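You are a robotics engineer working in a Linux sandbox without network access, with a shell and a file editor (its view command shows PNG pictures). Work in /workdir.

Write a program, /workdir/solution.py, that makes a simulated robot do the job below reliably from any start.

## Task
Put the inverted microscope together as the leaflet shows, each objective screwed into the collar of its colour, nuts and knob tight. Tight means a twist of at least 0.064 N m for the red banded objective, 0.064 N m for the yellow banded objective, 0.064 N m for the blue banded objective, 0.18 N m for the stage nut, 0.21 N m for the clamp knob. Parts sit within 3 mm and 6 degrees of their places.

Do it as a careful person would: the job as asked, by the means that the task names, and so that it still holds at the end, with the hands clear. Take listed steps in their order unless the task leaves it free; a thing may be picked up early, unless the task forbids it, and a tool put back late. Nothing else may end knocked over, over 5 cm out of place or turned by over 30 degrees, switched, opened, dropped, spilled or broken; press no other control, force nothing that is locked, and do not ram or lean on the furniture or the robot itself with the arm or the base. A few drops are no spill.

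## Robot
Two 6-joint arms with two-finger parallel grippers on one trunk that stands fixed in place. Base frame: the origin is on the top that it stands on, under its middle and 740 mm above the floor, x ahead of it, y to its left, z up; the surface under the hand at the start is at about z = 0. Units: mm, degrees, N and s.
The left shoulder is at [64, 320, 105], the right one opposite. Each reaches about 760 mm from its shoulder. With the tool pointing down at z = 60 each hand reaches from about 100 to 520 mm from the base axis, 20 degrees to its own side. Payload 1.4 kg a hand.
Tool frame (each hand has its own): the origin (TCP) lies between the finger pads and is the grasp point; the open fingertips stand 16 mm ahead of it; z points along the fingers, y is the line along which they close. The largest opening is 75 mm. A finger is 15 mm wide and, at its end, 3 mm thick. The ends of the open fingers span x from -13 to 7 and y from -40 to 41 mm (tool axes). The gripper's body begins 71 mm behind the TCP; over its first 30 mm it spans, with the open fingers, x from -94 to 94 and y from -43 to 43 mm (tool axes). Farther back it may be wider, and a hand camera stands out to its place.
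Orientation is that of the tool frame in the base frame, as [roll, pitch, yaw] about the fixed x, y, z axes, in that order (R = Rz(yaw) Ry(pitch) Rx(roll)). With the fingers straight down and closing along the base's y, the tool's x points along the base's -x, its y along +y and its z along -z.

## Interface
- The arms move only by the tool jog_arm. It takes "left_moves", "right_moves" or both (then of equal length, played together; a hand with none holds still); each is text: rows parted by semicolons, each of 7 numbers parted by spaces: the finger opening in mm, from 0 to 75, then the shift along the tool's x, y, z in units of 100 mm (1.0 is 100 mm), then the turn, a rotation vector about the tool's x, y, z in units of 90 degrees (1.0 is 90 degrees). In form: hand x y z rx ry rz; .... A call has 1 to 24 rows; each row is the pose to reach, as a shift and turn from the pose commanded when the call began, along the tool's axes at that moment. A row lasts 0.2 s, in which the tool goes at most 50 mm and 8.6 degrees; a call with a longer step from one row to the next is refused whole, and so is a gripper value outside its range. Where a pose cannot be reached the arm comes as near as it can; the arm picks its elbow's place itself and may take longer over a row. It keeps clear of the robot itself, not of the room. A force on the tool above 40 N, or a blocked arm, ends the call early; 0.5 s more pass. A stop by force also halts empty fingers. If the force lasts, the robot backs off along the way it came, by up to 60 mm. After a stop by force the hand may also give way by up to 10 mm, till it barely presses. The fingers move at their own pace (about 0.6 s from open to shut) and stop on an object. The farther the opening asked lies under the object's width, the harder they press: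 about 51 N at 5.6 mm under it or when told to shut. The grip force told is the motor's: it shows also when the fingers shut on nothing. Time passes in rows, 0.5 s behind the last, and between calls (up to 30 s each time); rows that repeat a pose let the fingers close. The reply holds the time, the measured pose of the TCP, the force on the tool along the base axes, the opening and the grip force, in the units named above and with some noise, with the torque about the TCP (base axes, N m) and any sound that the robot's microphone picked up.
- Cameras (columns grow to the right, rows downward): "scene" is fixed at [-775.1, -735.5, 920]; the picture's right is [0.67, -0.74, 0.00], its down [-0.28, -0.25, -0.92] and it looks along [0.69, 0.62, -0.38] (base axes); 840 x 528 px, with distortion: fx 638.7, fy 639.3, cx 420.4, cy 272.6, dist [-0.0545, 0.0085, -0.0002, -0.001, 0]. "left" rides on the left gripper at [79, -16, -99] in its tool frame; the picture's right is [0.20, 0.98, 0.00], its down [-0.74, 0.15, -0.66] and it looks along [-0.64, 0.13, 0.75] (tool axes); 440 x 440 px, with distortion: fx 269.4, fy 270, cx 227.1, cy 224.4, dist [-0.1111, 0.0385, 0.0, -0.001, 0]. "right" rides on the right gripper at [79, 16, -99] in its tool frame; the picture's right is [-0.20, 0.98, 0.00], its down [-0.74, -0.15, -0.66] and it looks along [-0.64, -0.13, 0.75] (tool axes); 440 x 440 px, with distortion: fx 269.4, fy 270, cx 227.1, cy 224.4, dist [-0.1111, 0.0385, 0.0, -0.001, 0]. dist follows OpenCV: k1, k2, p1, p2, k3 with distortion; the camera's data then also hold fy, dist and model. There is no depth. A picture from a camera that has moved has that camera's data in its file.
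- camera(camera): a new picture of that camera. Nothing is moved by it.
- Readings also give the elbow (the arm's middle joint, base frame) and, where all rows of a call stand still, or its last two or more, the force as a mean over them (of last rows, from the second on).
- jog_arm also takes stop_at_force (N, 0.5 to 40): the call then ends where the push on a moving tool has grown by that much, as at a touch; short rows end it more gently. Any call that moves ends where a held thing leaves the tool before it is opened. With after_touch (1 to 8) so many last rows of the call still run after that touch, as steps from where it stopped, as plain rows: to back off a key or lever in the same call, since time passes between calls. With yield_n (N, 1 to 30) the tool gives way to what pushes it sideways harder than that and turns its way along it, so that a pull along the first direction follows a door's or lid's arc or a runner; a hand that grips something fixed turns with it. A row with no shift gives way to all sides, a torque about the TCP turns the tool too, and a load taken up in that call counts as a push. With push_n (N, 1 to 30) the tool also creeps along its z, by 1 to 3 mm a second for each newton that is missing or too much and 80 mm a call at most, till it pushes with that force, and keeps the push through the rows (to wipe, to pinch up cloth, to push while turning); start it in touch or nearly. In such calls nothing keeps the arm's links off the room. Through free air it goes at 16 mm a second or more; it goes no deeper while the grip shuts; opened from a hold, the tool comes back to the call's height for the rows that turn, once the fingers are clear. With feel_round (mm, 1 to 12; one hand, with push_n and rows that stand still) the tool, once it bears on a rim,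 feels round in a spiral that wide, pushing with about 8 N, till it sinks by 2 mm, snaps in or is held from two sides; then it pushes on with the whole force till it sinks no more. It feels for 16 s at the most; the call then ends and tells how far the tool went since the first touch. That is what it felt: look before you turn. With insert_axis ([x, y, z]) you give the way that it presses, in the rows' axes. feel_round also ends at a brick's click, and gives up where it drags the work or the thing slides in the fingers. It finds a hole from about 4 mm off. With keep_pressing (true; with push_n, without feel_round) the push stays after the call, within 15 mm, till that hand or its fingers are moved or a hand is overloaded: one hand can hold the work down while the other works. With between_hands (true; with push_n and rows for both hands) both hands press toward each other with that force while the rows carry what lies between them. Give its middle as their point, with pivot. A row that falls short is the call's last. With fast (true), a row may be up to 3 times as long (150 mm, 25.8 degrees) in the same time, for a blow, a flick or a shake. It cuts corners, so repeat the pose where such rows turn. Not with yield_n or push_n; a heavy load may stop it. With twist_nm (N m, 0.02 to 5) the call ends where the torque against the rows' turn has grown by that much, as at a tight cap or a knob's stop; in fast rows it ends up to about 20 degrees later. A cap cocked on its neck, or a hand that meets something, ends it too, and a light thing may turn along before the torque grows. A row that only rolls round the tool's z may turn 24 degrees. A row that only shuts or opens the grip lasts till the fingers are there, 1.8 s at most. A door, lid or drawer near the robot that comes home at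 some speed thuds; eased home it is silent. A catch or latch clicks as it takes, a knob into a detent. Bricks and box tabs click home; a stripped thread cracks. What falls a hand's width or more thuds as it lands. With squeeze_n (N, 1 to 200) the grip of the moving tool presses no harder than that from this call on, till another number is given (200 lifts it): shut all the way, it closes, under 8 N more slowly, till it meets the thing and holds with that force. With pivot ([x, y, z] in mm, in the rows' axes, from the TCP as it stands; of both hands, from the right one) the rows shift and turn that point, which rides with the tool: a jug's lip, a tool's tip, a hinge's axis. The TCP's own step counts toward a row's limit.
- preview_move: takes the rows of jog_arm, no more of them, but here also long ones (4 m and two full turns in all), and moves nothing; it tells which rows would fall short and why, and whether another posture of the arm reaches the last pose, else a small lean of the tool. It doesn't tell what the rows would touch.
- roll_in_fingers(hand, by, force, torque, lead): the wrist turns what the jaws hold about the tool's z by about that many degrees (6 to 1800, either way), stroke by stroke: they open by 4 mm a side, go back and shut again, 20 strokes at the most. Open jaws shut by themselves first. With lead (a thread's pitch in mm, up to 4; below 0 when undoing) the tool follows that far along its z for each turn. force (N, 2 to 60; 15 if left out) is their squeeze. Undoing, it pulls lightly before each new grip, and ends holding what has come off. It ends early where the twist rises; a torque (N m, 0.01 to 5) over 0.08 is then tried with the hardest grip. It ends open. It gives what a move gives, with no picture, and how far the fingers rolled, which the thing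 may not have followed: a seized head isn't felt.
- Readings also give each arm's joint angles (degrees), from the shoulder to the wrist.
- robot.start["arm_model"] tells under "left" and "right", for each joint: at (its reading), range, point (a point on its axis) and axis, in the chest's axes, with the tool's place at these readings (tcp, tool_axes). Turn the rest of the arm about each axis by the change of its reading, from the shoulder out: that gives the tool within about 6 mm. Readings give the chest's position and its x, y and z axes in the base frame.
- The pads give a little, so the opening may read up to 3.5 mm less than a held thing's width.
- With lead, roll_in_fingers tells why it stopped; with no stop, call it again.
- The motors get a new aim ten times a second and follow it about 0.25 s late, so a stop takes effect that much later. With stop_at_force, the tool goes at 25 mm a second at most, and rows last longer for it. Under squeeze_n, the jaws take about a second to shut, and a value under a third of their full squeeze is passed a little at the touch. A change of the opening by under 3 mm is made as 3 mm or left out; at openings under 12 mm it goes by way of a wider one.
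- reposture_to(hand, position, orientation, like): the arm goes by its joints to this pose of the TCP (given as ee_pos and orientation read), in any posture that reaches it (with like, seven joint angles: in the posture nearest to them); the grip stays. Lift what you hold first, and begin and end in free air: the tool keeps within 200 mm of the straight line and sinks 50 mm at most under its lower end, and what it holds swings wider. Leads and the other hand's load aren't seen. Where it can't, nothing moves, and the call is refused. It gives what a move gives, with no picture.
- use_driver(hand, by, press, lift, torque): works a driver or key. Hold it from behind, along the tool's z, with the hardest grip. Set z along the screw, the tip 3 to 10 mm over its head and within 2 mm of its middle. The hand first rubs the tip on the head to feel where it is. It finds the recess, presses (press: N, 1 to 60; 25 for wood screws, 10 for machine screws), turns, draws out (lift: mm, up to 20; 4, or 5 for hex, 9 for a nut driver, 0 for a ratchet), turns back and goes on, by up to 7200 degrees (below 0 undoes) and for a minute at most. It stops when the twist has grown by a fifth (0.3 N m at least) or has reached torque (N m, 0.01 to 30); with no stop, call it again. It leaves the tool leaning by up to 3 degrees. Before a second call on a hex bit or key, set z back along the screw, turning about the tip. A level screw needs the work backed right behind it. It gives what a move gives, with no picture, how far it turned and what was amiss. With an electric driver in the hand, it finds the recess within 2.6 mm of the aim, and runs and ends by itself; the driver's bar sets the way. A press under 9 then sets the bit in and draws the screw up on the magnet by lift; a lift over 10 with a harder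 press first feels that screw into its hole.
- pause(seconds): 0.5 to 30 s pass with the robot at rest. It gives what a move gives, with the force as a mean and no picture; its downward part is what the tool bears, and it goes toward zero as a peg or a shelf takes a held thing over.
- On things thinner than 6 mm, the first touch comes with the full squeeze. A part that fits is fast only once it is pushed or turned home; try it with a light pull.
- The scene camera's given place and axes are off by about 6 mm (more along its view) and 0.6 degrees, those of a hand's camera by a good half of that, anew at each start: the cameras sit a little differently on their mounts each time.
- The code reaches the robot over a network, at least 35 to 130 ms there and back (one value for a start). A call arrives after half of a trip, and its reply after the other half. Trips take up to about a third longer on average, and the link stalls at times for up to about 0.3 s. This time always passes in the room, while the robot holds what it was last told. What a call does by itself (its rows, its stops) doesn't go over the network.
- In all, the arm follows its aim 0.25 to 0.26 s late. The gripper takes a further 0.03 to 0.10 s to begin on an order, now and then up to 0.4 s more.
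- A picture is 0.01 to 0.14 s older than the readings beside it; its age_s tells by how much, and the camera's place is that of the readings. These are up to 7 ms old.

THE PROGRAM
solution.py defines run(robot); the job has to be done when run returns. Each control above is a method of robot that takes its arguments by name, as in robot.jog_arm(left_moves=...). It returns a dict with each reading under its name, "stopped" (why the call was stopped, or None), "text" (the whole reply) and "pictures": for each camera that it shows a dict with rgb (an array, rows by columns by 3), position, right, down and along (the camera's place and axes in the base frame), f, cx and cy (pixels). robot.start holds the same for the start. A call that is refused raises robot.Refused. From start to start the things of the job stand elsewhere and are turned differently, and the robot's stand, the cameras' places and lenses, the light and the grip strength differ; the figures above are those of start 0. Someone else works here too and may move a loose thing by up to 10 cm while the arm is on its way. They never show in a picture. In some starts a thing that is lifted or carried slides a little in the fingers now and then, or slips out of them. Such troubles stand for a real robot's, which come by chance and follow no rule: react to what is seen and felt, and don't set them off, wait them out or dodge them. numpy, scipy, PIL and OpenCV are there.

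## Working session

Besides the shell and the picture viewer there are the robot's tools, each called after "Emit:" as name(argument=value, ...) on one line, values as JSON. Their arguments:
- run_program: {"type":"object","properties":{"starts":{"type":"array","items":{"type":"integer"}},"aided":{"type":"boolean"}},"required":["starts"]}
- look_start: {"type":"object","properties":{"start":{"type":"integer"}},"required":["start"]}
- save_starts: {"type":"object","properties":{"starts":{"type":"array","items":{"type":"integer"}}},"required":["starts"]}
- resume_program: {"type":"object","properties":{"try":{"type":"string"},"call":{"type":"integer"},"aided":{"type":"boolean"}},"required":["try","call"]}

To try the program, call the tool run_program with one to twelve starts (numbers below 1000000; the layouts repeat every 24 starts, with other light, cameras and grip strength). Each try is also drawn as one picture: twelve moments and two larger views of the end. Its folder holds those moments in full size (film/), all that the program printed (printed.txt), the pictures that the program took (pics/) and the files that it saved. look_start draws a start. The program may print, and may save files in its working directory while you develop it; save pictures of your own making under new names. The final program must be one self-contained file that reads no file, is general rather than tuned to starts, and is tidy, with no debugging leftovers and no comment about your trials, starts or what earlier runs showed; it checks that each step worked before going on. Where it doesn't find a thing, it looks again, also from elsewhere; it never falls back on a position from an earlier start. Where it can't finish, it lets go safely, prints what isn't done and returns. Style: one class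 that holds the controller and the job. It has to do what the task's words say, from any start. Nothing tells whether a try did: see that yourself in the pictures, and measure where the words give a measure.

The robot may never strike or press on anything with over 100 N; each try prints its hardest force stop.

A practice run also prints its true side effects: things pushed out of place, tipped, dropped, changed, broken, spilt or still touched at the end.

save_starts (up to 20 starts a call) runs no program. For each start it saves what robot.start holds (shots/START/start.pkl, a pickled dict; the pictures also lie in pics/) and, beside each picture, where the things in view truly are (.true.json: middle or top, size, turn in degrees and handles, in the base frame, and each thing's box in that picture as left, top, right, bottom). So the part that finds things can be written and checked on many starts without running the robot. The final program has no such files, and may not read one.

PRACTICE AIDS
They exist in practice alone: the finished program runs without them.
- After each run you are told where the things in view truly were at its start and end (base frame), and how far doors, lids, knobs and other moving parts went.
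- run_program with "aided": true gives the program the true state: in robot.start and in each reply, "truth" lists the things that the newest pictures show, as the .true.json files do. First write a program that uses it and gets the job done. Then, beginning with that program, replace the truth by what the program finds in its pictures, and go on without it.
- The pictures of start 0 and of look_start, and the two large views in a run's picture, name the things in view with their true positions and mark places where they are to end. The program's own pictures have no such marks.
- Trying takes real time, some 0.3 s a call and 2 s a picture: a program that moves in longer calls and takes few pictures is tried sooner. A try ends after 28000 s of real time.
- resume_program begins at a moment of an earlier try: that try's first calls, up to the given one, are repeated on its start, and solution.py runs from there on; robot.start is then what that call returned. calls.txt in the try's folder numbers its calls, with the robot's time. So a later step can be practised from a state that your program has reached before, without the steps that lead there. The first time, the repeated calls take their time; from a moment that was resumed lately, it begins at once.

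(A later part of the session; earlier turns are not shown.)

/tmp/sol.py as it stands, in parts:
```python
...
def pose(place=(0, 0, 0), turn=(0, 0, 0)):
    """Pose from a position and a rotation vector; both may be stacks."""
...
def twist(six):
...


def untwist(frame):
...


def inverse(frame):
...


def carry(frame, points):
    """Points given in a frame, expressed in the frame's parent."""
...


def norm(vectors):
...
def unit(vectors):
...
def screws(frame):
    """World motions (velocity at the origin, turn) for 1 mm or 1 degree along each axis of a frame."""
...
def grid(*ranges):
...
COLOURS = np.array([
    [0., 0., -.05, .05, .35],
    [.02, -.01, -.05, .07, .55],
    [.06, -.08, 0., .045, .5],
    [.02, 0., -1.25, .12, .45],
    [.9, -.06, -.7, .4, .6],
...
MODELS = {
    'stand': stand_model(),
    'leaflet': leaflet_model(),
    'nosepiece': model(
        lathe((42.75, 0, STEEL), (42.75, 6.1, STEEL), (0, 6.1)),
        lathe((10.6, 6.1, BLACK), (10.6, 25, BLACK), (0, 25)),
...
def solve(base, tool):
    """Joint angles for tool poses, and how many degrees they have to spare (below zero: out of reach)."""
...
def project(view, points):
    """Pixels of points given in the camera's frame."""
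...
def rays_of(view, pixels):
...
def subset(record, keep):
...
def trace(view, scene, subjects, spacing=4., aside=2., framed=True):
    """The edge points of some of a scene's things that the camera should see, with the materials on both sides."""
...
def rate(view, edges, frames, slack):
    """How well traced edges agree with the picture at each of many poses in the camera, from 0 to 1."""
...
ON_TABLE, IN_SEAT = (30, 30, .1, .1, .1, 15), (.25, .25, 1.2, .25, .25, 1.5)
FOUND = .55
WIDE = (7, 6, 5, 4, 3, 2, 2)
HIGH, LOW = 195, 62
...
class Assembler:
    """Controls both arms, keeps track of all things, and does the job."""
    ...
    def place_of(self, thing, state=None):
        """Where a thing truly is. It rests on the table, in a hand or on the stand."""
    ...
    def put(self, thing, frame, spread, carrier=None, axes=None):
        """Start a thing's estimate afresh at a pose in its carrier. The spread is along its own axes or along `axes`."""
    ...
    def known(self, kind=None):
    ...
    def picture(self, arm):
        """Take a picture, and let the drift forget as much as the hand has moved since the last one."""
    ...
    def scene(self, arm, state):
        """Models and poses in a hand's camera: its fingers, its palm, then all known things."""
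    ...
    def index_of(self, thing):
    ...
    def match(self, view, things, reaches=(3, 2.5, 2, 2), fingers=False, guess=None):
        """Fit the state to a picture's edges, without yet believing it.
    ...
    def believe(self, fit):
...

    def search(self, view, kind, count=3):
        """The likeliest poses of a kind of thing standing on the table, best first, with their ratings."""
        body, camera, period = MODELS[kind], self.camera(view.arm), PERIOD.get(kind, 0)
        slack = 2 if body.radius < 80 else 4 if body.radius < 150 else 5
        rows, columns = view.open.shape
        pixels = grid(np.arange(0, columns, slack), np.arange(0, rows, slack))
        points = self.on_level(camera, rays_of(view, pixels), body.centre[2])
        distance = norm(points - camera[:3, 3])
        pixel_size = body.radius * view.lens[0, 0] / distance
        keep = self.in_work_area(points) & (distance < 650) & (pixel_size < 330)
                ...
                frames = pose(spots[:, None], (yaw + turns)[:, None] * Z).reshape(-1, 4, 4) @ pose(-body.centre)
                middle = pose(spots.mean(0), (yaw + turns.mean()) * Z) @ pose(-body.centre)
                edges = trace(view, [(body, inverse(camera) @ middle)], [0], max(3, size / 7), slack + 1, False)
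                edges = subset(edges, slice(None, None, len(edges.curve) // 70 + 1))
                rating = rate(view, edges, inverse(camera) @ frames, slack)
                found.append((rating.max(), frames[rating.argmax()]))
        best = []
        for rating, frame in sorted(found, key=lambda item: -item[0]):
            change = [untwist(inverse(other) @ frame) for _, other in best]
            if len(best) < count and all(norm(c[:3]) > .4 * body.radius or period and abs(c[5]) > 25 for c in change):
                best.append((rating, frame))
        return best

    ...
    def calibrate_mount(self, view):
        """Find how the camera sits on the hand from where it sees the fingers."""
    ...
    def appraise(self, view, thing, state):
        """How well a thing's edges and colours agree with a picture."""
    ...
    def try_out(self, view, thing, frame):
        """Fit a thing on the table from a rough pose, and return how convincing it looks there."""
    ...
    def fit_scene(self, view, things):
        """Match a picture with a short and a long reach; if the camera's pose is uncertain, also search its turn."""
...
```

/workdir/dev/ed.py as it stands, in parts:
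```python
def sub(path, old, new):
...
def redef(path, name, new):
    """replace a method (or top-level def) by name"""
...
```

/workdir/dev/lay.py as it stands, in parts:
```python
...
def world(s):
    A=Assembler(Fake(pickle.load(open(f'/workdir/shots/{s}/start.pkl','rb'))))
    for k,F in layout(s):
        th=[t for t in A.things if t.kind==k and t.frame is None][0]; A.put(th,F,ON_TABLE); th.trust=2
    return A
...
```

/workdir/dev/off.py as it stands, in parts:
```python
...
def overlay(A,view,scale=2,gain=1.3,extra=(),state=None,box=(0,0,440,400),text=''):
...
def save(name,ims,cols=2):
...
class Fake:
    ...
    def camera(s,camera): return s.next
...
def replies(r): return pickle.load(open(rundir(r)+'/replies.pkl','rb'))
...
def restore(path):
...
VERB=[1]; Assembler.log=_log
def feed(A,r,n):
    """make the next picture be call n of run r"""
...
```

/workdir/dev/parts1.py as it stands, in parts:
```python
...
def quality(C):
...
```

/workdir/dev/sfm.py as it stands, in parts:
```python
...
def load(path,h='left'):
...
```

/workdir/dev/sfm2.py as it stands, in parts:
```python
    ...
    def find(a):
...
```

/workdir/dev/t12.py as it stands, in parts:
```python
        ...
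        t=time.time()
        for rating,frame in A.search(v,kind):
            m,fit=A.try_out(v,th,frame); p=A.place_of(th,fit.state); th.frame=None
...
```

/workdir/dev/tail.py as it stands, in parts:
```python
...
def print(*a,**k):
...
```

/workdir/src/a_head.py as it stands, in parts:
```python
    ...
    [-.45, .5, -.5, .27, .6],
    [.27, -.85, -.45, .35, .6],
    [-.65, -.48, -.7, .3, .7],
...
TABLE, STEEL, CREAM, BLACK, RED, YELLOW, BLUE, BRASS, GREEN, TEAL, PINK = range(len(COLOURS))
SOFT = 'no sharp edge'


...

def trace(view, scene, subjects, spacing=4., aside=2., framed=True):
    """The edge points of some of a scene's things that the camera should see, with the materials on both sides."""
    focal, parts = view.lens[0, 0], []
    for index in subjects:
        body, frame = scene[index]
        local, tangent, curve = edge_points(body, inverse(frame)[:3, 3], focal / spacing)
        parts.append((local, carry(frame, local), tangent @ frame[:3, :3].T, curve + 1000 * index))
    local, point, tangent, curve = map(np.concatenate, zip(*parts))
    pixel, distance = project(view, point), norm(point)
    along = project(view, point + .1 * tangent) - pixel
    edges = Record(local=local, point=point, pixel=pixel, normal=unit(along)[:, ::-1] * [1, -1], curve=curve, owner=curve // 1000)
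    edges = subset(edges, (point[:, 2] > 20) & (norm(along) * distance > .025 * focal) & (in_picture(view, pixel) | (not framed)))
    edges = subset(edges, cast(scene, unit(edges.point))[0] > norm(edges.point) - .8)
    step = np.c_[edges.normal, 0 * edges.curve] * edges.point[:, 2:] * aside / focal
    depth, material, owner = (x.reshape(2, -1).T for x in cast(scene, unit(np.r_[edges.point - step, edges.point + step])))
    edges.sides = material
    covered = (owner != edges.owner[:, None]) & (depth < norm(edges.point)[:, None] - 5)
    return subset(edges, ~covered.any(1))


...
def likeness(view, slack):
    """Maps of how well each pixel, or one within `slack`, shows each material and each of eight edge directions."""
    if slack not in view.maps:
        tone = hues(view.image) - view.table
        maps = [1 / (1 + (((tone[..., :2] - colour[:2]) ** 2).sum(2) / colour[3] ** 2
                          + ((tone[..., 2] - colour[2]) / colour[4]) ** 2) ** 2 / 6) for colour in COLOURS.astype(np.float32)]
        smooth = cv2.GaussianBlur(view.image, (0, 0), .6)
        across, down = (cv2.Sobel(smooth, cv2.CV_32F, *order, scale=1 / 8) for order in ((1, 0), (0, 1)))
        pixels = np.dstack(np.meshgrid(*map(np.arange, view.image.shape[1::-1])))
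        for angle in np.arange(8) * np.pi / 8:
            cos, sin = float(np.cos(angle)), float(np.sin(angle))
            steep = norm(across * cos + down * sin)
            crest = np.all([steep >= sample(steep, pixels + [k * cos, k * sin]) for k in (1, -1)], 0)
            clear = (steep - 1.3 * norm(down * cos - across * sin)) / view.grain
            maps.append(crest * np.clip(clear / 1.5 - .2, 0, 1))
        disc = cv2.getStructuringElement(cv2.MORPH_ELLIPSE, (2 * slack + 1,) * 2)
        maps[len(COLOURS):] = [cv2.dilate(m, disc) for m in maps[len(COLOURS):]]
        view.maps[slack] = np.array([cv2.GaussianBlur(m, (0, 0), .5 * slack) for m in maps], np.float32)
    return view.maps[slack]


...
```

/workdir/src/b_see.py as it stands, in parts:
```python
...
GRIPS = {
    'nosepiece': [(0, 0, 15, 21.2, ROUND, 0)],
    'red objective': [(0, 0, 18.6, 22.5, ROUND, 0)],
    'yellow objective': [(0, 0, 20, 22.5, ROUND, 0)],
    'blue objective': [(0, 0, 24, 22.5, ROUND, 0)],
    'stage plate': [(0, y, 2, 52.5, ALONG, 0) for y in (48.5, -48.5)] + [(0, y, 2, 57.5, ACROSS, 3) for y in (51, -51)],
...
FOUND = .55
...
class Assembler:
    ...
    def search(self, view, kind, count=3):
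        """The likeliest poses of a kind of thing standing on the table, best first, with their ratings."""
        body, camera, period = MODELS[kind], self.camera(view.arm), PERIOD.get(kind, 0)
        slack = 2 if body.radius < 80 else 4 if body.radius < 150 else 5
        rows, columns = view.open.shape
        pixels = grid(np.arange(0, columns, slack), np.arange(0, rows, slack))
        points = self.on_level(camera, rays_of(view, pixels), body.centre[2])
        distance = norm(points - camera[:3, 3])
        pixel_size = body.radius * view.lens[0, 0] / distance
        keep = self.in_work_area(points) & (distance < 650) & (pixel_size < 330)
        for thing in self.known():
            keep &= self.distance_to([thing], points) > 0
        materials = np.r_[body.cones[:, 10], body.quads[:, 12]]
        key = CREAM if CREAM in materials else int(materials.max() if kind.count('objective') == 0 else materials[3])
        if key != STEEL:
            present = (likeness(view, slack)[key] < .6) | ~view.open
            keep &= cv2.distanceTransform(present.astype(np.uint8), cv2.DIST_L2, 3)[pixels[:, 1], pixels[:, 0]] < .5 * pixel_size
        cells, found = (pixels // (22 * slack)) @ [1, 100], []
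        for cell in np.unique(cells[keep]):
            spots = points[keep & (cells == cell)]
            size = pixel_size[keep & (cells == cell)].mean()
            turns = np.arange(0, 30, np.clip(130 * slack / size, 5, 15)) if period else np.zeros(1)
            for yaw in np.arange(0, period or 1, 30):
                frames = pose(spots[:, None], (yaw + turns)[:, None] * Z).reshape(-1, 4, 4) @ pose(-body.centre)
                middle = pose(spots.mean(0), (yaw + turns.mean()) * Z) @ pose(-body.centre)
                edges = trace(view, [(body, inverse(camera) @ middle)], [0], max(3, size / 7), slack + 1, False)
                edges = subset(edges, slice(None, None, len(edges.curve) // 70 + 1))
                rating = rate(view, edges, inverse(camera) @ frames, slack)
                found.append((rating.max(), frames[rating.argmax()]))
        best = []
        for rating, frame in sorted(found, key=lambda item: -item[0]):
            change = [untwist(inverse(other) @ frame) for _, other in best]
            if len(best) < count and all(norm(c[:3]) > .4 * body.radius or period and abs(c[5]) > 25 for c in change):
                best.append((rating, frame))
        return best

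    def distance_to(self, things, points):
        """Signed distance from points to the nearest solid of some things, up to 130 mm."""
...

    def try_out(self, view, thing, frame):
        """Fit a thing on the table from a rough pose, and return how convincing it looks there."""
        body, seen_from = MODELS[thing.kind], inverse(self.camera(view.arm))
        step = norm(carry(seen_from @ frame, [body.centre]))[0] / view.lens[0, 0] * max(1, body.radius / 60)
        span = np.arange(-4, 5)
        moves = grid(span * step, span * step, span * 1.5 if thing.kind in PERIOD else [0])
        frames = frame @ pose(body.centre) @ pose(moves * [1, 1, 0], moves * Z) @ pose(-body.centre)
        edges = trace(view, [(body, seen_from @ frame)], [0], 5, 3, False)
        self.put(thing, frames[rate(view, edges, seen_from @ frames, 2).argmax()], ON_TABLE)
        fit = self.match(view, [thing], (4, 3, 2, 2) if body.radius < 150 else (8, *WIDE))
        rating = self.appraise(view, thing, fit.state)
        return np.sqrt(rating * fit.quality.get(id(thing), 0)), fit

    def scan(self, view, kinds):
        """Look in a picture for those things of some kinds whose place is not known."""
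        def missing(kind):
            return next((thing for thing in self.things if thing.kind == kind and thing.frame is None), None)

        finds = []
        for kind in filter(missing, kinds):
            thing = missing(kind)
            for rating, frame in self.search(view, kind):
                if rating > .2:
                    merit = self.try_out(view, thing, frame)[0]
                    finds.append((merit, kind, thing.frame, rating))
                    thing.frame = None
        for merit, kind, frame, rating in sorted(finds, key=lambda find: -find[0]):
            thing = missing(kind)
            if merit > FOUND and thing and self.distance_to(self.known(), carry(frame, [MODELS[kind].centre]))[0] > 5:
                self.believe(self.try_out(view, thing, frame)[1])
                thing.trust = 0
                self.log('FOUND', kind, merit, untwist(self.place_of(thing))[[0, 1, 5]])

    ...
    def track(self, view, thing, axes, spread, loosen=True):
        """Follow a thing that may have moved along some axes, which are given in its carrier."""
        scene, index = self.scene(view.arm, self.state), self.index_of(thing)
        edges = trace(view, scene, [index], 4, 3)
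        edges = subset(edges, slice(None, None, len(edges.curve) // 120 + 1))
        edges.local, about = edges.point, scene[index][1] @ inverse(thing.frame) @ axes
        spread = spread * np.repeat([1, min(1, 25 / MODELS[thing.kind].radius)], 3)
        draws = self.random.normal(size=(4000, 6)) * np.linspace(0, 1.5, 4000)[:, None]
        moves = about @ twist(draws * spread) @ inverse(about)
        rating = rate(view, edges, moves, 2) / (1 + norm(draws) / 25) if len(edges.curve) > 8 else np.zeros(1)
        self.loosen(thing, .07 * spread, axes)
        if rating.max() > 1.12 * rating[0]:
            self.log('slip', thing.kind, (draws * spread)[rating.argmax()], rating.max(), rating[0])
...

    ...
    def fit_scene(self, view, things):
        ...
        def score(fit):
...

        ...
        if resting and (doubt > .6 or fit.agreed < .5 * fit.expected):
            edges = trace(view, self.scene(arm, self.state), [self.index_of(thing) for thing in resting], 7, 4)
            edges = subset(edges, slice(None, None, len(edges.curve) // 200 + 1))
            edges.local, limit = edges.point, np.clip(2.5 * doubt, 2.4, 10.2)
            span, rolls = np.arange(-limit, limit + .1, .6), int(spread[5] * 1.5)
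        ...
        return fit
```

View /workdir/v/a.png

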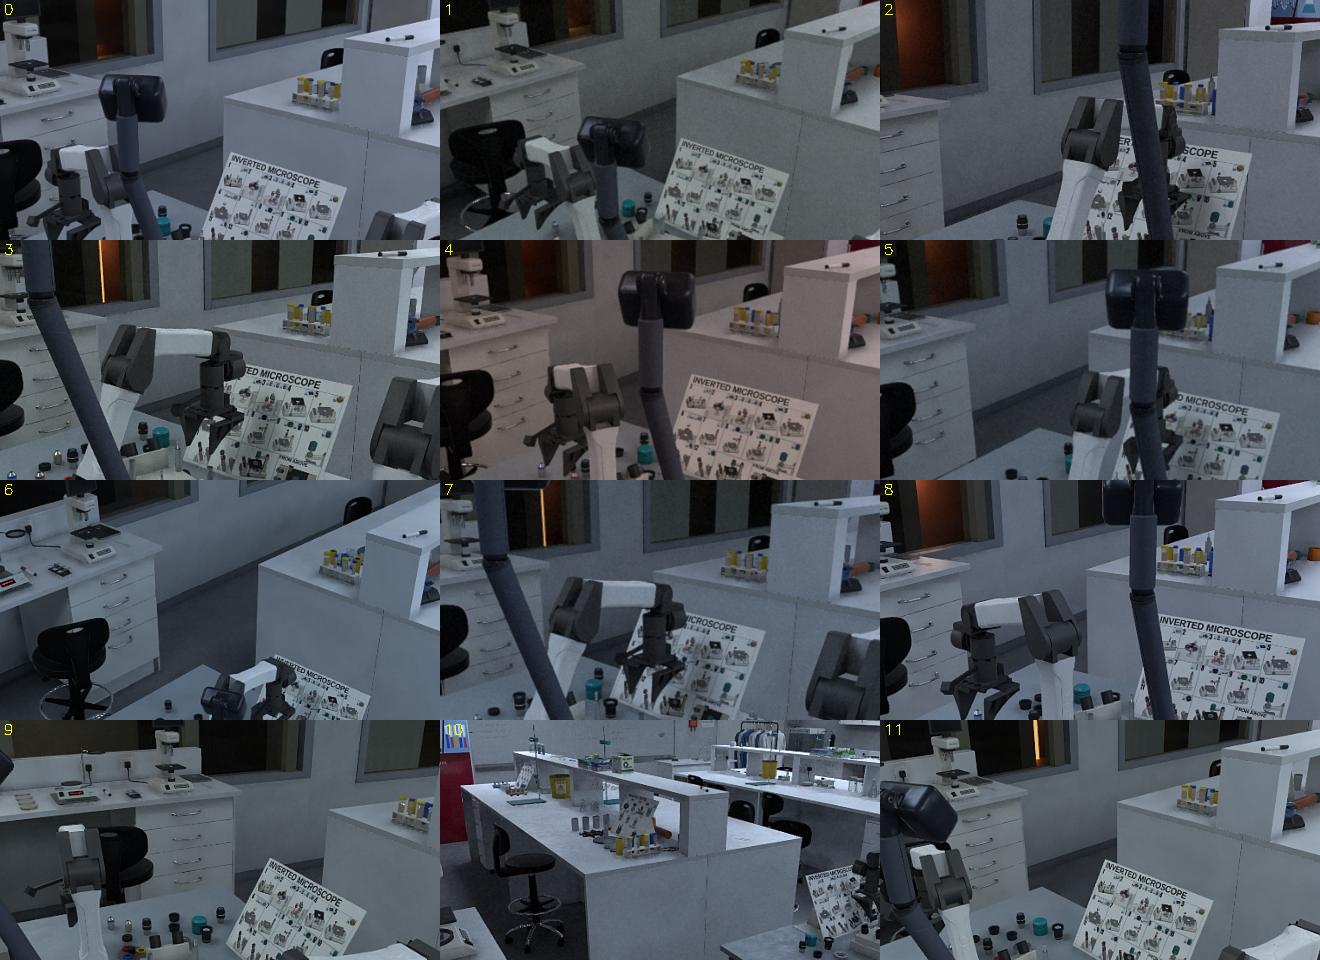

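```bash
cd /workdir/dev && cat > t13.py <<'E'
from off import *
VERB[0]=0
ims=[]
for n in (9,11,13,15):
    A=restore('/workdir/runs/025_start1/ck/82.pkl'); th=A.known('leaflet')[0]; th.frame=None
    arm=feed(A,'025_start1',n); v=A.picture(arm); A.believe(A.fit_scene(v,A.known()))
    best=None
    for g in grid([470,490,510,530],[260,290,320,350],[-12,-6,0,6]):
        m,fit=A.try_out(v,th,pose((g[0],g[1],0),g[2]*Z))
        if best is None or m>best[0]: best=(m,fit,th.frame)
    th.frame=best[2]; A.believe(best[1]); p=A.place_of(th); print(n,best[0],untwist(p)[[0,1,5]])
    e=trace(v,[(MODELS['leaflet'],inverse(A.camera(arm))@p)],[0],20,6,False); print([ (s,rate(v,e,(inverse(A.camera(arm))@p)[None],s)) for s in (2,3,5)], len(e.curve))
    ims.append(overlay(A,v,1.5,1.4))
save('/workdir/v/a.png',ims)
E
python3 t13.py
```

```text
9 0.8786416089650032 [505.09 293.11   1.6 ]
[(2, array([0.55])), (3, array([0.58])), (5, array([0.61]))] 39
11 0.8842447827670796 [505.19 292.17   2.  ]
[(2, array([0.67])), (3, array([0.69])), (5, array([0.72]))] 44
13 0.860658861524598 [505.28 293.62   1.74]
[(2, array([0.53])), (3, array([0.54])), (5, array([0.56]))] 39
15 0.8867840796490549 [505.52 292.38   1.98]
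[(2, array([0.68])), (3, array([0.69])), (5, array([0.7]))] 47
```

View /workdir/v/a.png

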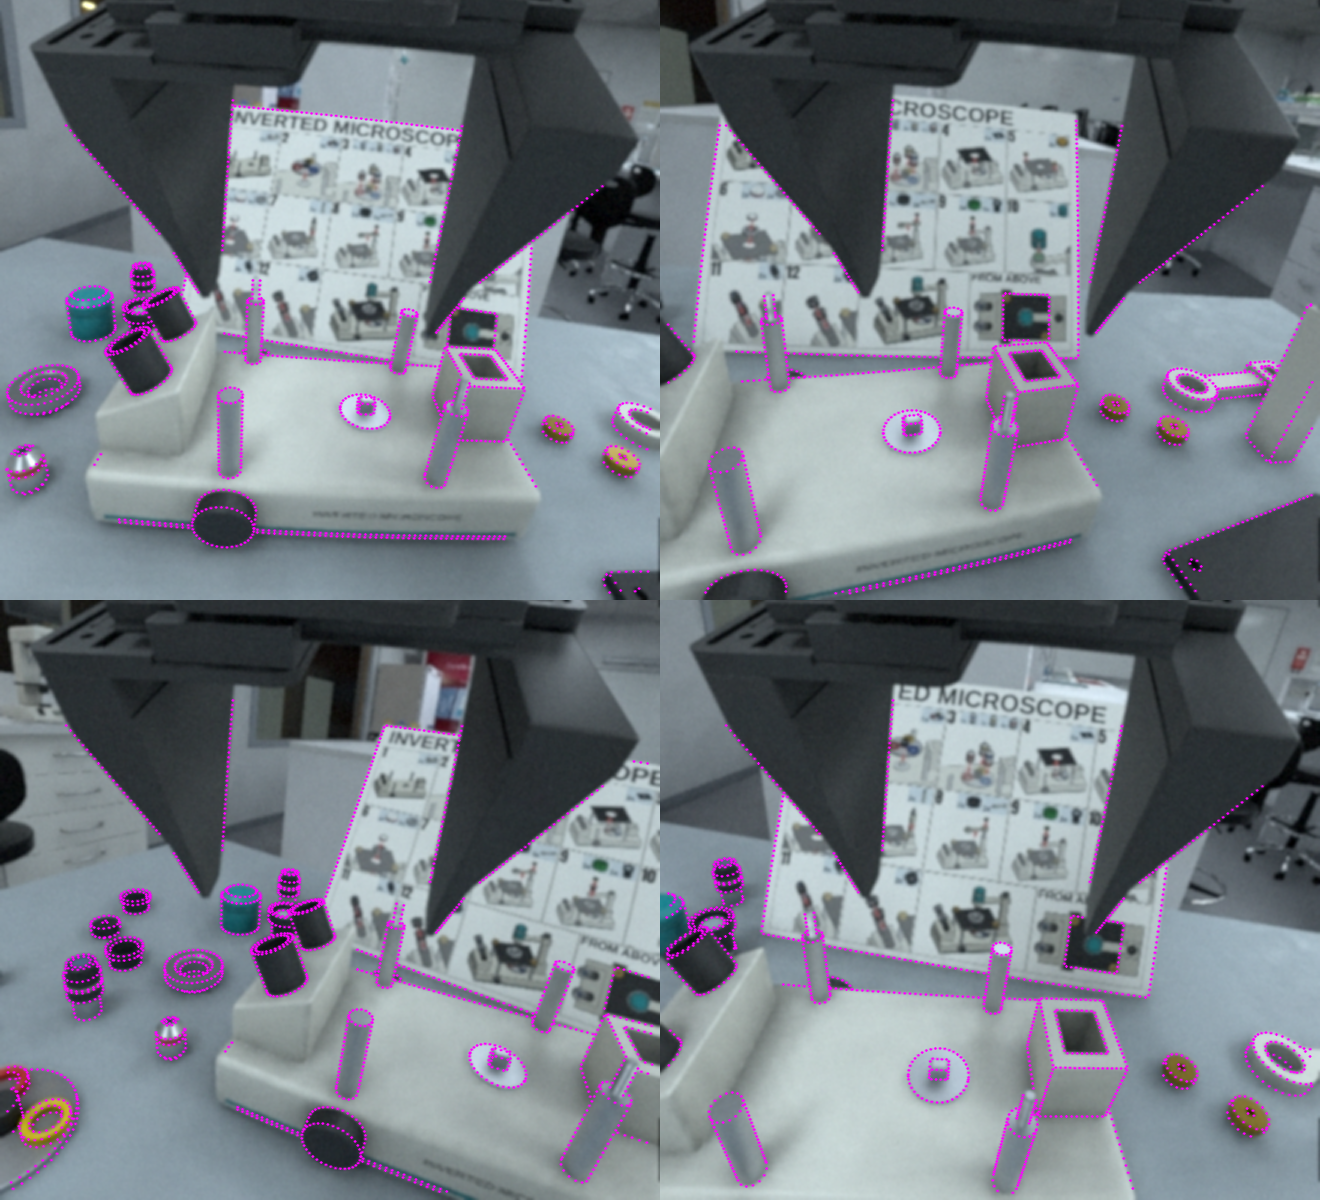

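```bash
cd /workdir/dev && cat > t14.py <<'E'
from off import *
VERB[0]=0
ims=[]
r='025_start1'
for n in (34,44,52,58,71,79):
    A=restore('/workdir/runs/025_start1/ck/82.pkl'); th=A.known('leaflet')[0]; th.frame=pose((505,293,0),1.7*Z); A.state[th.slots]=0
    arm=feed(A,r,n); v=A.picture(arm); fit=A.fit_scene(v,A.known()); A.believe(fit)
    for t in A.known('stage nut'):
        p=project(v,carry(inverse(A.camera(arm))@A.place_of(t),[(0,0,7)]))[0]
        print(n,untwist(A.place_of(t))[:2],p,round(fit.quality.get(id(t),0),2),round(fit.extent.get(id(t),0)),round(A.appraise(v,t,A.state),2))
        x,y=np.clip(p,20,400).astype(int); ims.append(overlay(A,v,5,1.4,box=(x-20,y-20,x+20,y+20),text=str(n)))
save('/workdir/v/a.png',ims,6)
E
python3 t14.py
```

```text
34 [424.58  74.05] [188.07 106.85] 0.42 39 0.32
34 [393.72  28.45] [144.5  134.72] 0.7 32 0.5
44 [424.87  74.46] [302.56  55.38] 0.84 25 0.61
44 [393.98  28.86] [258.17  78.24] 0.43 26 0.42
52 [424.81  74.46] [338.48  52.62] 0.89 26 0.57
52 [393.95  28.86] [288.44  78.01] 0.5 27 0.43
58 [424.72  74.35] [267.11 119.35] 0.46 27 0.33
58 [393.81  28.74] [230.47 143.72] 0.44 28 0.43
71 [424.93  74.29] [343.7   15.82] 0.92 23 0.62
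71 [394.08  28.73] [292.39  49.47] 0.4 26 0.43
79 [424.93  74.28] [404.09 -88.12] 0.0 0 0
79 [394.05  28.69] [325.52  -0.95] 0.47 16 0.33
```

View /workdir/v/a.png

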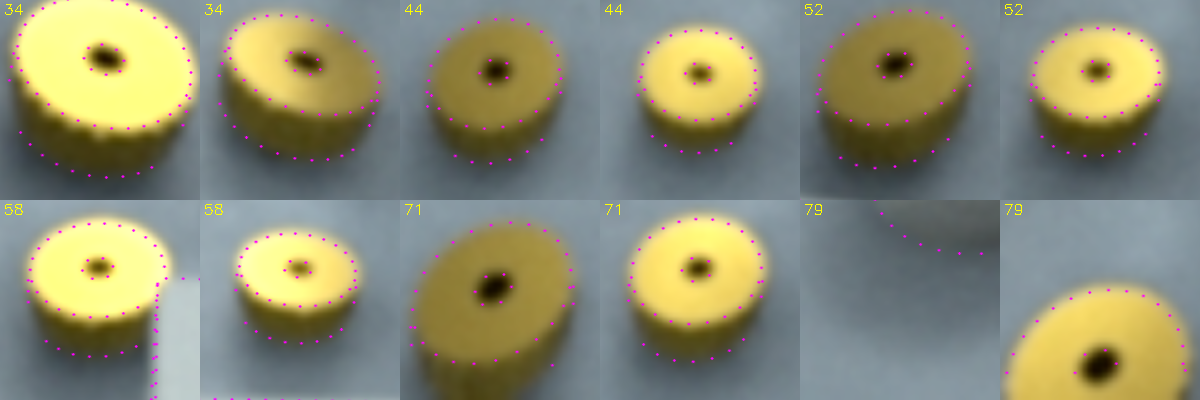

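```bash
cd /workdir/dev && python3 - <<'E'
from ed import *
sub('a','[.27, -.85, -.45, .35, .6]','[.27, -.85, -.2, .35, .85]')
redef('b','try_out','''
    def try_out(self, view, thing, frame):
        """Fit a thing on the table from a rough pose, and return how convincing it looks there."""
        body, camera = MODELS[thing.kind], self.camera(view.arm)
        self.put(thing, frame, ON_TABLE)
        seen, slack = inverse(camera) @ frame, slack_for(body)
        centre = carry(seen, [body.centre])[0]
        about = pose(centre, unit(np.cross(Z, centre)) * np.degrees(np.arccos(unit(centre)[2])))
        motions, aside = self.motions(self.state), 1.2 * slack * norm(centre) / view.lens[0, 0]
        slope = np.linalg.solve(screws(camera @ about), motions[id(thing)] - motions[view.arm.name])
        information = np.linalg.inv(slope @ self.cov @ slope.T) + np.diag(np.array([aside, aside, 99, 5, 5, 5]) ** -2.)
        root, draws = np.linalg.cholesky(np.linalg.inv(information)), np.zeros((1, 6))
        edges = thinned(trace(view, [(body, seen)], [0], 4, 3, False), 130)
        for stage in range(4):
            draws = self.random.choice(draws, 30 * slack ** 2) + self.random.normal(size=(30 * slack ** 2, 6)) @ root.T * .6 ** stage
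            draws = draws[np.argsort(-rate(view, edges, about @ twist(draws) @ inverse(about) @ seen, max(slack - stage, 2)))[:15]]
        fit = self.match(view, [thing], (4, 3, 2, 2) if slack < 5 else WIDE, guess=about @ twist(draws[0]) @ inverse(about))
        return np.sqrt(self.appraise(view, thing, fit.state) * fit.quality.get(id(thing), 0)), fit
''')
sub('a','''def trace(view''','''def thinned(edges, count):
    return subset(edges, slice(None, None, len(edges.curve) // count + 1))


def slack_for(body):
    """Pixels by which a coarse search for a model may miss its edges."""
    return 2 if body.radius < 80 else 4 if body.radius < 150 else 5


def trace(view''')
sub('b','''        slack = 2 if body.radius < 80 else 4 if body.radius < 150 else 5
''','''        slack, anchor = slack_for(body), body.centre * (kind != 'leaflet')
''')
sub('b','rays_of(view, pixels), body.centre[2])','rays_of(view, pixels), anchor[2])')
sub('b','''.reshape(-1, 4, 4) @ pose(-body.centre)
                middle = pose(spots.mean(0), (yaw + turns.mean()) * Z) @ pose(-body.centre)
                edges = trace(view, [(body, inverse(camera) @ middle)], [0], max(3, size / 7), slack + 1, False)
                edges = subset(edges, slice(None, None, len(edges.curve) // 70 + 1))
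                rating = rate(view, edges, inverse(camera) @ frames, slack)''','''.reshape(-1, 4, 4) @ pose(-anchor)
                middle = pose(spots.mean(0), (yaw + turns.mean()) * Z) @ pose(-anchor)
                edges = trace(view, [(body, inverse(camera) @ middle)], [0], max(3, size / 7), slack + 1, False)
                rating = rate(view, thinned(edges, 70), inverse(camera) @ frames, slack)''')
sub('b','''        edges = trace(view, scene, [index], 4, 3)
        edges = subset(edges, slice(None, None, len(edges.curve) // 120 + 1))
''','''        edges = thinned(trace(view, scene, [index], 4, 3), 120)
''')
sub('b','''            edges = trace(view, self.scene(arm, self.state), [self.index_of(thing) for thing in resting], 7, 4)
            edges = subset(edges, slice(None, None, len(edges.curve) // 200 + 1))
''','''            edges = thinned(trace(view, self.scene(arm, self.state), [self.index_of(thing) for thing in resting], 7, 4), 200)
''')
sub('a','''        maps[len(COLOURS):] = [cv2.dilate(m, disc) for m in maps[len(COLOURS):]]
''','''        near = np.array([cv2.dilate(m, disc) for m in maps[len(COLOURS):]])
        maps[len(COLOURS):] = near * (1 - CLUTTER * (slack > 3) * np.roll(near, 4, 0))
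''')
sub('a',"SOFT = 'no sharp edge'","SOFT = 'no sharp edge'\nCLUTTER = .5")
E
sed -i 's/A.search(v,kind)/A.search(v,kind,5)/' t12.py; python3 t12.py 025_start1 9
```

```text
[1, 2, 4, 5, 9, 11, 13, 15, 17, 19]
mount 0.9391304347826087 [-0.4   0.47 -0.85  0.34  0.07  0.21]
mount 0.991304347826087 [ 0.18 -2.64 -2.62  0.01 -0.1  -0.09]
9 table [-0.12  0.06  4.63] grain 1.4352136
   stand 0.51 [324.47 299.89 -80.  ] -> 0.77 [340.16 297.24 -78.66] 0.87 1 3.4
   stand 0.46 [ 360.55  357.14 -155.  ] -> 0.26 [ 399.89  357.55 -160.36] 0.26 5 3.5
   stand 0.43 [433.37 202.99 160.  ] -> 0.31 [483.01 176.96 159.43] 0.33 9 3.6
   stand 0.41 [319.39 299.71 -55.  ] -> 0.36 [339.82 299.86 -76.62] 0.38 14 3.8
   stand 0.4 [398.92 314.79 175.  ] -> 0.29 [ 398.07  323.62 -179.31] 0.28 1 4.0
   leaflet 0.45 [ 297.39  184.61 -170.  ] -> 0.45 [ 275.8   190.58 -169.48] 0.45 2 1.5
   leaflet 0.43 [495.24  93.3   70.  ] -> 0.41 [539.12  99.02  71.83] 0.42 7 1.6
   leaflet 0.4 [ 536.47  357.86 -115.  ] -> 0.34 [ 532.65  376.06 -103.53] 0.46 2 1.7
   leaflet 0.4 [ 410.04  189.46 -150.  ] -> 0.31 [ 398.8   196.97 -150.24] 0.31 2 1.7
   leaflet 0.38 [269.82 358.38  10.  ] -> 0.43 [286.38 330.35  12.91] 0.5 4 1.8
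11 table [-0.09  0.02  4.59] grain 1.4996172
   stand 0.41 [555.74 164.51 164.34] -> 0.33 [561.03 150.37 163.91] 0.39 5 2.9
   stand 0.41 [389.69 330.14 180.  ] -> 0.25 [378.96 323.6  179.76] 0.29 1 3.1
   stand 0.37 [350.65 322.23 125.  ] -> 0.27 [346.99 325.34 120.77] 0.3 1 3.3
   stand 0.36 [334.45 302.9   10.  ] -> 0.27 [336.93 286.79   6.32] 0.26 4 3.4
   stand 0.36 [346.14 322.06 100.  ] -> 0.42 [343.25 298.34 101.38] 0.51 2 3.6
   leaflet 0.5 [ 381.32  109.23 -150.  ] -> 0.27 [ 377.35  104.81 -153.93] 0.27 1 1.3
   leaflet 0.41 [ 468.69  364.33 -105.  ] -> 0.34 [ 469.9   380.97 -103.3 ] 0.45 2 1.4
   leaflet 0.36 [ 419.53  214.26 -140.  ] -> 0.25 [ 413.77  220.75 -139.85] 0.36 5 1.5
   leaflet 0.32 [ 407.03   21.   -175.  ] -> 0.33 [409.12  15.3  177.43] 0.36 2 1.6
   leaflet 0.3 [496.23 330.5  -10.  ] -> 0.6 [505.34 307.26   0.66] 0.85 2 1.7
13 table [-0.1   0.04  4.58] grain 1.6879919
   stand 0.45 [318.9  295.27 -79.82] -> 0.74 [339.85 293.99 -78.88] 0.86 1 3.2
   stand 0.41 [ 339.41  297.27 -169.82] -> 0.3 [ 331.41  290.58 -172.19] 0.3 1 3.3
   stand 0.41 [ 666.53  486.71 -156.28] -> 0.38 [ 692.63  481.74 -154.93] 0.46 6 3.4
   stand 0.38 [361.81 280.75 102.11] -> 0.55 [343.9  293.54 101.02] 0.63 2 3.5
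   stand 0.37 [376.51 236.49 138.16] -> 0.25 [382.67 218.49 146.58] 0.26 2 3.7
   leaflet 0.5 [ 343.51  199.28 -150.  ] -> 0.22 [ 325.38  204.85 -150.31] 0.25 1 1.4
   leaflet 0.44 [546.84 520.4  -65.  ] -> 0.33 [552.43 543.7  -61.73] 0.46 7 1.5
   leaflet 0.38 [ 503.57  344.37 -115.  ] -> 0.38 [ 515.09  335.17 -121.34] 0.44 1 1.6
   leaflet 0.38 [ 451.55  232.49 -150.  ] -> 0.28 [ 441.26  241.69 -145.79] 0.29 3 1.7
   leaflet 0.34 [388.32 222.02  90.  ] -> 0.21 [388.24 215.49 102.42] 0.28 1 1.8
15 table [-0.09  0.02  4.7 ] grain 1.5671048
   stand 0.37 [ 337.89  312.38 -165.  ] -> 0.27 [ 341.03  297.77 -169.16] 0.26 5 3.0
   stand 0.35 [ 338.58  455.6  -150.  ] -> 0.28 [ 362.14  475.55 -143.3 ] 0.34 7 3.1
   stand 0.35 [587.96 153.98 160.  ] -> 0.26 [582.95 150.59 159.06] 0.32 2 3.3
   stand 0.34 [358.68 293.81 135.  ] -> 0.22 [366.1  303.15 117.51] 0.24 12 3.4
   stand 0.33 [329.21 305.81 -80.  ] -> 0.67 [343.65 297.72 -78.61] 0.85 1 3.6
   leaflet 0.49 [ 482.07  297.76 -120.  ] -> 0.18 [ 450.74  276.   -117.17] 0.24 13 1.5
   leaflet 0.44 [690.17 268.35 107.14] -> 0.26 [709.7  258.47 102.41] 0.33 2 1.6
   leaflet 0.4 [490.07 442.8  -85.  ] -> 0.31 [478.69 450.65 -84.69] 0.34 1 1.6
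   leaflet 0.32 [ 413.08   87.21 -160.  ] -> 0.13 [ 405.61   89.99 -164.45] 0.15 0 1.7
   leaflet 0.32 [620.3  500.73 136.93] -> 0.2 [619.85 493.99 143.51] 0.26 0 1.8
17 table [-0.09  0.02  4.63] grain 1.3904641
   stand 0.42 [330.44 303.95 -80.  ] -> 0.69 [342.01 299.05 -78.47] 0.88 1 3.0
   stand 0.37 [ 418.95  379.91 -160.  ] -> 0.26 [ 405.7   362.26 -155.05] 0.33 5 3.1
   stand 0.36 [326.93 302.86 -55.  ] -> 0.28 [338.96 297.86 -51.63] 0.32 4 3.2
   stand 0.36 [364.63 306.02 140.  ] -> 0.25 [357.1  324.79 123.66] 0.29 2 3.4
   stand 0.36 [402.45 138.4  150.  ] -> 0.18 [407.73 162.76 150.57] 0.22 7 3.5
   leaflet 0.48 [ 369.46  102.87 -155.  ] -> 0.18 [ 366.04  101.17 -153.59] 0.21 0 1.4
   leaflet 0.43 [ 519.59  329.33 -120.  ] -> 0.42 [ 533.96  333.06 -121.04] 0.6 1 1.5
   leaflet 0.41 [506.51 247.66 120.  ] -> 0.27 [522.79 226.03 116.31] 0.33 2 1.6
   leaflet 0.4 [468.95 492.76 -65.  ] -> 0.38 [464.93 514.8  -68.95] 0.49 2 1.8
   leaflet 0.39 [ 458.33  234.8  -135.  ] -> 0.25 [ 448.82  253.43 -125.89] 0.33 3 1.9
```

```bash
cd /workdir && W=190 dev/L '^.10[0-9] ' 025_start1 | grep -v travel | head -22; W=190 dev/L '^.27[0-9] ' 025_start1 | grep -v travel | head -32
```

```text
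[100 234s] pressed [-1.43 0.82 -1.28 -0.27 0.02 0.02] [0.9 0. 5.8]
[101 234s] look left 445/540 s3 stand74 nosepiece63
[101 234s] seen [-0.75 0.23 -1.3 -0.14 0.27 -0.09]
[105 238s] look left 255/330 s7 nosepiece65
[105 238s] inspected [-0.49 0.19 -1.16 0.04 0.29 -0.31] 0.65
[105 238s] CK nosepiece done
[105 238s] plan red objective left cost 18.59 pitch 7 width 22.5 [42. 8. 116. 52. -2. 30.]
[109 247s] look left 489/560 s6 stand81 red59 ring73 knob85 condenser74 housing78 eyepiece79 eyepiece77 eyecup87 eyecup75
[111 251s] look left 260/322 s4 red12 ring63 knob70 condenser71 housing74 eyepiece69 eyecup78 eyecup75
[111 251s] forget red objective
[111 251s] CK TROUBLE the red objective is not where it was
Trouble: the red objective is not where it was.
[117 260s] look left 9/11 s0 []
[119 265s] look left 9/9 s1 []
[121 268s] look left 327/407 s6 stand72 ring72 knob77 condenser66 housing70 eyepiece69 eyecup82 eyecup75
[123 273s] look left 388/457 s7 stand78 yellow70 blue64 ring72 knob85 condenser72 housing73 eyepiece77 eyecup81 eyecup78
[123 273s] FOUND red objective 0.67 [228.59 544.52 -0.06]
[123 273s] plan red objective left cost 19.98 pitch 0 width 22.5 [58. 18. 105. 59. 1. -17.]
[125 277s] look left 272/338 s2 red50 yellow60 blue63 ring56 eyepiece78 eyecup75 eyecup82
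[127 281s] look left 257/342 s3 red60 ring59 eyepiece62
[129 284s] gripped 21.1 22.5 [0.59 0.43 -0.22 -0.14 -0.13 0.44] 58.0
[131 286s] slip red objective [-1.06 0.12 -1.16 -0.02 0.46 -0.03] 0.57 0.37
[270 609s] stroke 6 1067 2.78 [1.06 -2.31 2.57] [3.4 0.1 3.1] 0.05 21.4
 [272] TEXT ['stopped in row 5 (left hand): the torque grew by the amount asked; the commanded pose is now the measured one']
[272 615s] stroke 7 1088 2.46 [-0.38 0.67 1.61] [3.6 -0.1 1.] -0.09 21.4
[273 616s] tighten 23.12 [-0.1 0.09 0.01]
[274 618s] tighten 24.82 [-0.09 0.1 0.05]
[275 619s] tighten 25.62 [-0.1 0.11 0.31]
[276 621s] tighten 27.41 [0. 0.03 0.43]
[276 621s] CK blue objective tight
[280 625s] look left 0/0 s0 blue36
[281 625s] look left 62/71 s9 blue68
[281 625s] inspected [0.55 -0.15 2.38 -0.05 0.16 -0.] 0.68
[281 625s] CK TROUBLE the blue objective does not sit well
Trouble: the blue objective does not sit well.
[284 630s] CK blue objective on thread
[284 630s] strokes left 52.31 pitch 0 stroke 165
[286 633s] look left 518/663 s7 stand79 nosepiece55 red53 yellow53 blue69 condenser70
[288 636s] look left 493/635 s5 stand80 nosepiece49 yellow60 blue65 condenser81
 [291] TEXT ['stopped in row 4 (left hand): the torque grew by the amount asked; the commanded pose is now the measured one']
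[291 640s] stroke 0 5 1.6 [-0.55 1.74 0.21] [2.4 -0.6 0.7] -0.06 21.6
[292 642s] tighten 6.06 [-0.1 0.04 0.02]
[293 643s] tighten 8.26 [-0.08 0.06 -0.03]
[294 644s] tighten 9.35 [-0.05 0.06 0.17]
[295 646s] tighten 10.75 [-0.08 0.06 0.28]
[296 647s] tighten 13.14 [-0.09 0.04 0.22]
[296 647s] CK blue objective tight
[300 651s] look left 58/68 s1 blue66
[300 651s] inspected [0.33 -0.37 1.41 -0.06 -0.06 -0.] 0.66
[300 651s] CK blue objective done
[300 651s] CK TROUBLE no grip takes the stage plate to its seat
Trouble: no grip takes the stage plate to its seat.
[303 657s] CK TROUBLE no grip takes the stage plate to its seat
Trouble: no grip takes the stage plate to its seat.
```

```bash
cd /workdir/dev && python3 - <<'E'
from ed import *
sub('b','''            for yaw in np.arange(0, period or 1, 30):
''','''            away = (spots.mean(0) - camera[:3, 3]) @ [1, 1j, 0]
            for yaw in np.angle(away, True) + [-45, -15, 15] if kind == 'leaflet' else np.arange(0, period or 1, 30):
''')
sub('b','''            for rating, frame in self.search(view, kind):
                if rating > .2:
                    merit = self.try_out(view, thing, frame)[0]
                    finds.append((merit, kind, thing.frame, rating))
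                    thing.frame = None
        for merit, kind, frame, rating in sorted(finds, key=lambda find: -find[0]):
            thing = missing(kind)
            if merit > FOUND and thing and self.distance_to(self.known(), carry(frame, [MODELS[kind].centre]))[0] > 5:
                self.believe(self.try_out(view, thing, frame)[1])
                thing.trust = 0
                self.log('FOUND', kind, merit, untwist(self.place_of(thing))[[0, 1, 5]])''','''            for frame in self.search(view, kind):
                merit, fit = self.try_out(view, thing, frame)
                finds.append((merit, kind, self.place_of(thing, fit.state)))
                thing.frame = None
        for merit, kind, frame in sorted(finds, key=lambda find: -find[0]):
            thing, room = missing(kind), self.distance_to(self.known(), carry(frame, [MODELS[kind].centre]))[0]
            if thing and room > 5 and merit > (.55 if kind in GRIPS else .63):
                self.put(thing, upright(frame), ON_TABLE)
                self.believe(self.match(view, [thing], guess=...))''')
E
grep -n "def scan" -A28 ../src/b_see.py | head -5
```

```text
364:    def scan(self, view, kinds):
365-        """Look in a picture for those things of some kinds whose place is not known."""
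366-        def missing(kind):
367-            return next((thing for thing in self.things if thing.kind == kind and thing.frame is None), None)
368-
```

```bash
cd /workdir/dev && python3 - <<'E'
from ed import *
redef('b','scan','''
    def scan(self, view, kinds):
        """Look in a picture for those things of some kinds whose place is not known."""
        def missing(kind):
            return next((thing for thing in self.things if thing.kind == kind and thing.frame is None), None)

        finds = []
        for kind in filter(missing, kinds):
            thing = missing(kind)
            finds += [(self.try_out(view, thing, frame)[0], kind, frame) for frame in self.search(view, kind)]
            thing.frame = None
        for merit, kind, frame in sorted(finds, key=lambda find: -find[0]):
            thing, enough = missing(kind), .55 if kind in GRIPS else .63
            if thing and merit > enough and self.distance_to(self.known(), carry(frame, [MODELS[kind].centre]))[0] > 5:
                merit, fit = self.try_out(view, thing, frame)
                if merit > enough:
                    self.believe(fit)
                    self.log('FOUND', kind, merit, untwist(self.place_of(thing))[[0, 1, 5]])
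                else:
                    thing.frame = None
                thing.trust = 0
''')
sub('b','FOUND = .55\n','')
sub('b','''    def search(self, view, kind, count=3):
        """The likeliest poses of a kind of thing standing on the table, best first, with their ratings."""''','''    def search(self, view, kind):
        """The likeliest poses of a kind of thing standing on the table."""''')
sub('b','''            change = [untwist(inverse(other) @ frame) for _, other in best]
            if len(best) < count and all(norm(c[:3]) > .4 * body.radius or period and abs(c[5]) > 25 for c in change):
                best.append((rating, frame))
        return best''','''            if rating < .2 or len(best) > slack:
                break
            change = [untwist(inverse(other) @ frame) for other in best]
            if all(norm(c[:3]) > min(.4 * body.radius, 40) or period and abs(c[5]) > 20 for c in change):
                best.append(frame)
        return best''')
E
cat > t12.py <<'E'
from off import *
import pickle
VERB[0]=0
_t=Assembler.try_out
def tt(A,v,th,frame):
    m,fit=_t(A,v,th,frame); M.append((th.kind,round(m,2),untwist(A.place_of(th,fit.state))[[0,1,5]].round())); return m,fit
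Assembler.try_out=tt
for r in sys.argv[2:]:
    s=r.split('start')[1]
    start=pickle.load(open(f'/workdir/shots/{s}/start.pkl','rb'))
    A=Assembler(Fake(start))
    cams=[x[0] for x in replies(r) if x[1]=='camera']
    for k in (0,2):
        arm=feed(A,r,cams[k]); arm.view=A.picture(arm); A.calibrate_mount(arm.view)
    st=A.state.copy(),A.cov.copy()
    for n in cams[4:4+int(sys.argv[1])]:
        A.state,A.cov=st[0].copy(),st[1].copy()
        for th in A.things: th.frame=None
        arm=feed(A,r,n); v=A.picture(arm); out=f'{r} {n}:'; t=time.time()
        for kind in ('stand','leaflet'):
            M=[]; A.scan(v,[kind]); got=A.known(kind); M=sorted(M[:len(M)-len(got)],key=lambda x:-x[1])
            out+=f" {kind} {'YES' if got else 'no '} {M[0][2] if M else ''} {[float(m[1]) for m in M[:4]]}"
        print(out,round(time.time()-t,1))
E
python3 t12.py 5 025_start1 025_start2
```

```text
025_start1 9: stand YES [340. 297. -79.] [0.77, 0.4, 0.31, 0.28] leaflet YES [498. 302.   3.] [0.84, 0.53, 0.46, 0.41] 5.4
025_start1 11: stand no  [343. 298. 101.] [0.41, 0.32, 0.32, 0.26] leaflet no  [506. 304.   0.] [0.6, 0.6, 0.42, 0.34] 4.6
025_start1 13: stand YES [340. 294. -79.] [0.74, 0.54, 0.39, 0.29] leaflet YES [500. 299.   3.] [0.73, 0.57, 0.51, 0.49] 4.6
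025_start1 15: stand YES [344. 298. -79.] [0.67, 0.28, 0.27, 0.22] leaflet no  [511. 297.  -0.] [0.53, 0.32, 0.26, 0.23] 4.6
025_start1 17: stand YES [342. 299. -78.] [0.69, 0.28, 0.28, 0.24] leaflet no  [508. 300.  -0.] [0.53, 0.3, 0.29, 0.25] 4.6
025_start2 9: stand YES [311. 293. -72.] [0.77, 0.29, 0.29, 0.28] leaflet YES [484. 364.   2.] [0.78, 0.32, 0.32, 0.29] 5.3
025_start2 11: stand YES [308. 288. -72.] [0.7, 0.33, 0.29, 0.28] leaflet no  [485. 368.   1.] [0.51, 0.39, 0.27, 0.24] 4.5
025_start2 13: stand YES [313. 295. -72.] [0.73, 0.27, 0.26, 0.26] leaflet YES [488. 367.   2.] [0.69, 0.64, 0.31, 0.25] 4.9
025_start2 15: stand no  [ 21. 846. -70.] [0.27, 0.26, 0.26, 0.23] leaflet no  [275. 929.  92.] [0.47, 0.45, 0.41, 0.41] 3.7
025_start2 17: stand no  [ -57.  920. -161.] [0.26, 0.25, 0.22, 0.22] leaflet no  [ 16. 895. 126.] [0.39, 0.38, 0.38, 0.27] 3.8
```

```bash
cd /workdir/dev && cat > t13.py <<'E'
from off import *
VERB[0]=0
ims=[]
for r,n in (('025_start1',15),('025_start2',11)):
    s=r.split('start')[1]
    A=Assembler(Fake(pickle.load(open(f'/workdir/shots/{s}/start.pkl','rb'))))
    for k in (1,4):
        arm=feed(A,r,k); arm.view=A.picture(arm); A.calibrate_mount(arm.view)
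    arm=feed(A,r,n); v=A.picture(arm); A.scan(v,['stand']); th=[t for t in A.things if t.kind=='leaflet'][0]
    best=None
    for f in A.search(v,'leaflet'):
        m,fit=A.try_out(v,th,f); print(m,untwist(f)[[0,1,5]],untwist(A.place_of(th,fit.state))[[0,1,5]],fit.quality.get(id(th)),A.appraise(v,th,fit.state),fit.surprise)
        if best is None or m>best[0]: best=(m,fit,th.frame)
    th.frame=best[2]; A.believe(best[1])
    ims.append(overlay(A,v,2,1.4,box=(60,100,400,380)))
save('/workdir/v/a.png',ims)
E
python3 t13.py
```

```text
0.5436299535085456 [505.28 302.35  -1.7 ] [510.59 297.41  -0.04] 0.744 0.39722248165551544 1.576258450222653
0.24956267719515637 [424.03 366.76  48.3 ] [422.91 372.36  51.39] 0.34408602150537637 0.18100569612311518 0.10673197282068969
0.15473437034114854 [325.98 317.54  19.85] [358.82 320.23  16.58] 0.1590909090909091 0.15049713086490787 1.374116808902187
0.23216799014017095 [322.82 156.68  12.95] [320.91 158.21  11.6 ] 0.33484848484848473 0.16097422591031452 0.022855500920581306
0.21365985279422828 [634.81 263.41 -46.19] [637.41 272.24 -48.31] 0.3026315789473684 0.15084523847390865 0.14701470715375464
0.3164206593747117 [692.21 271.04 -26.19] [697.36 269.28 -29.68] 0.4158415841584158 0.2407696524188538 0.17038626852180005
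0.5081709162427833 [495.39 360.53  -0.15] [484.73 367.77   1.28] 0.6695652173913044 0.38567965211984995 1.8853808294920071
0.2844842413952286 [569.3  496.81 -15.02] [565.76 485.45 -19.3 ] 0.3828125 0.21141233267518353 0.3949374790715865
0.21194775090900544 [253.81 240.22 -17.25] [251.06 245.33 -19.45] 0.3137254901960784 0.1431883940552923 0.07009317878790278
0.20903799365186562 [426.36 325.83  29.85] [424.56 333.77  26.11] 0.2413793103448276 0.18102994298713213 0.15176329780623288
0.3996495815996131 [704.89 311.94   1.08] [716.58 309.22   3.94] 0.5494505494505495 0.2906900142923974 1.426237018658215
0.11363003624777374 [303.25 194.41   0.36] [296.11 189.17   5.2 ] 0.16666666666666666 0.07747071082602223 0.20819627297559506
```

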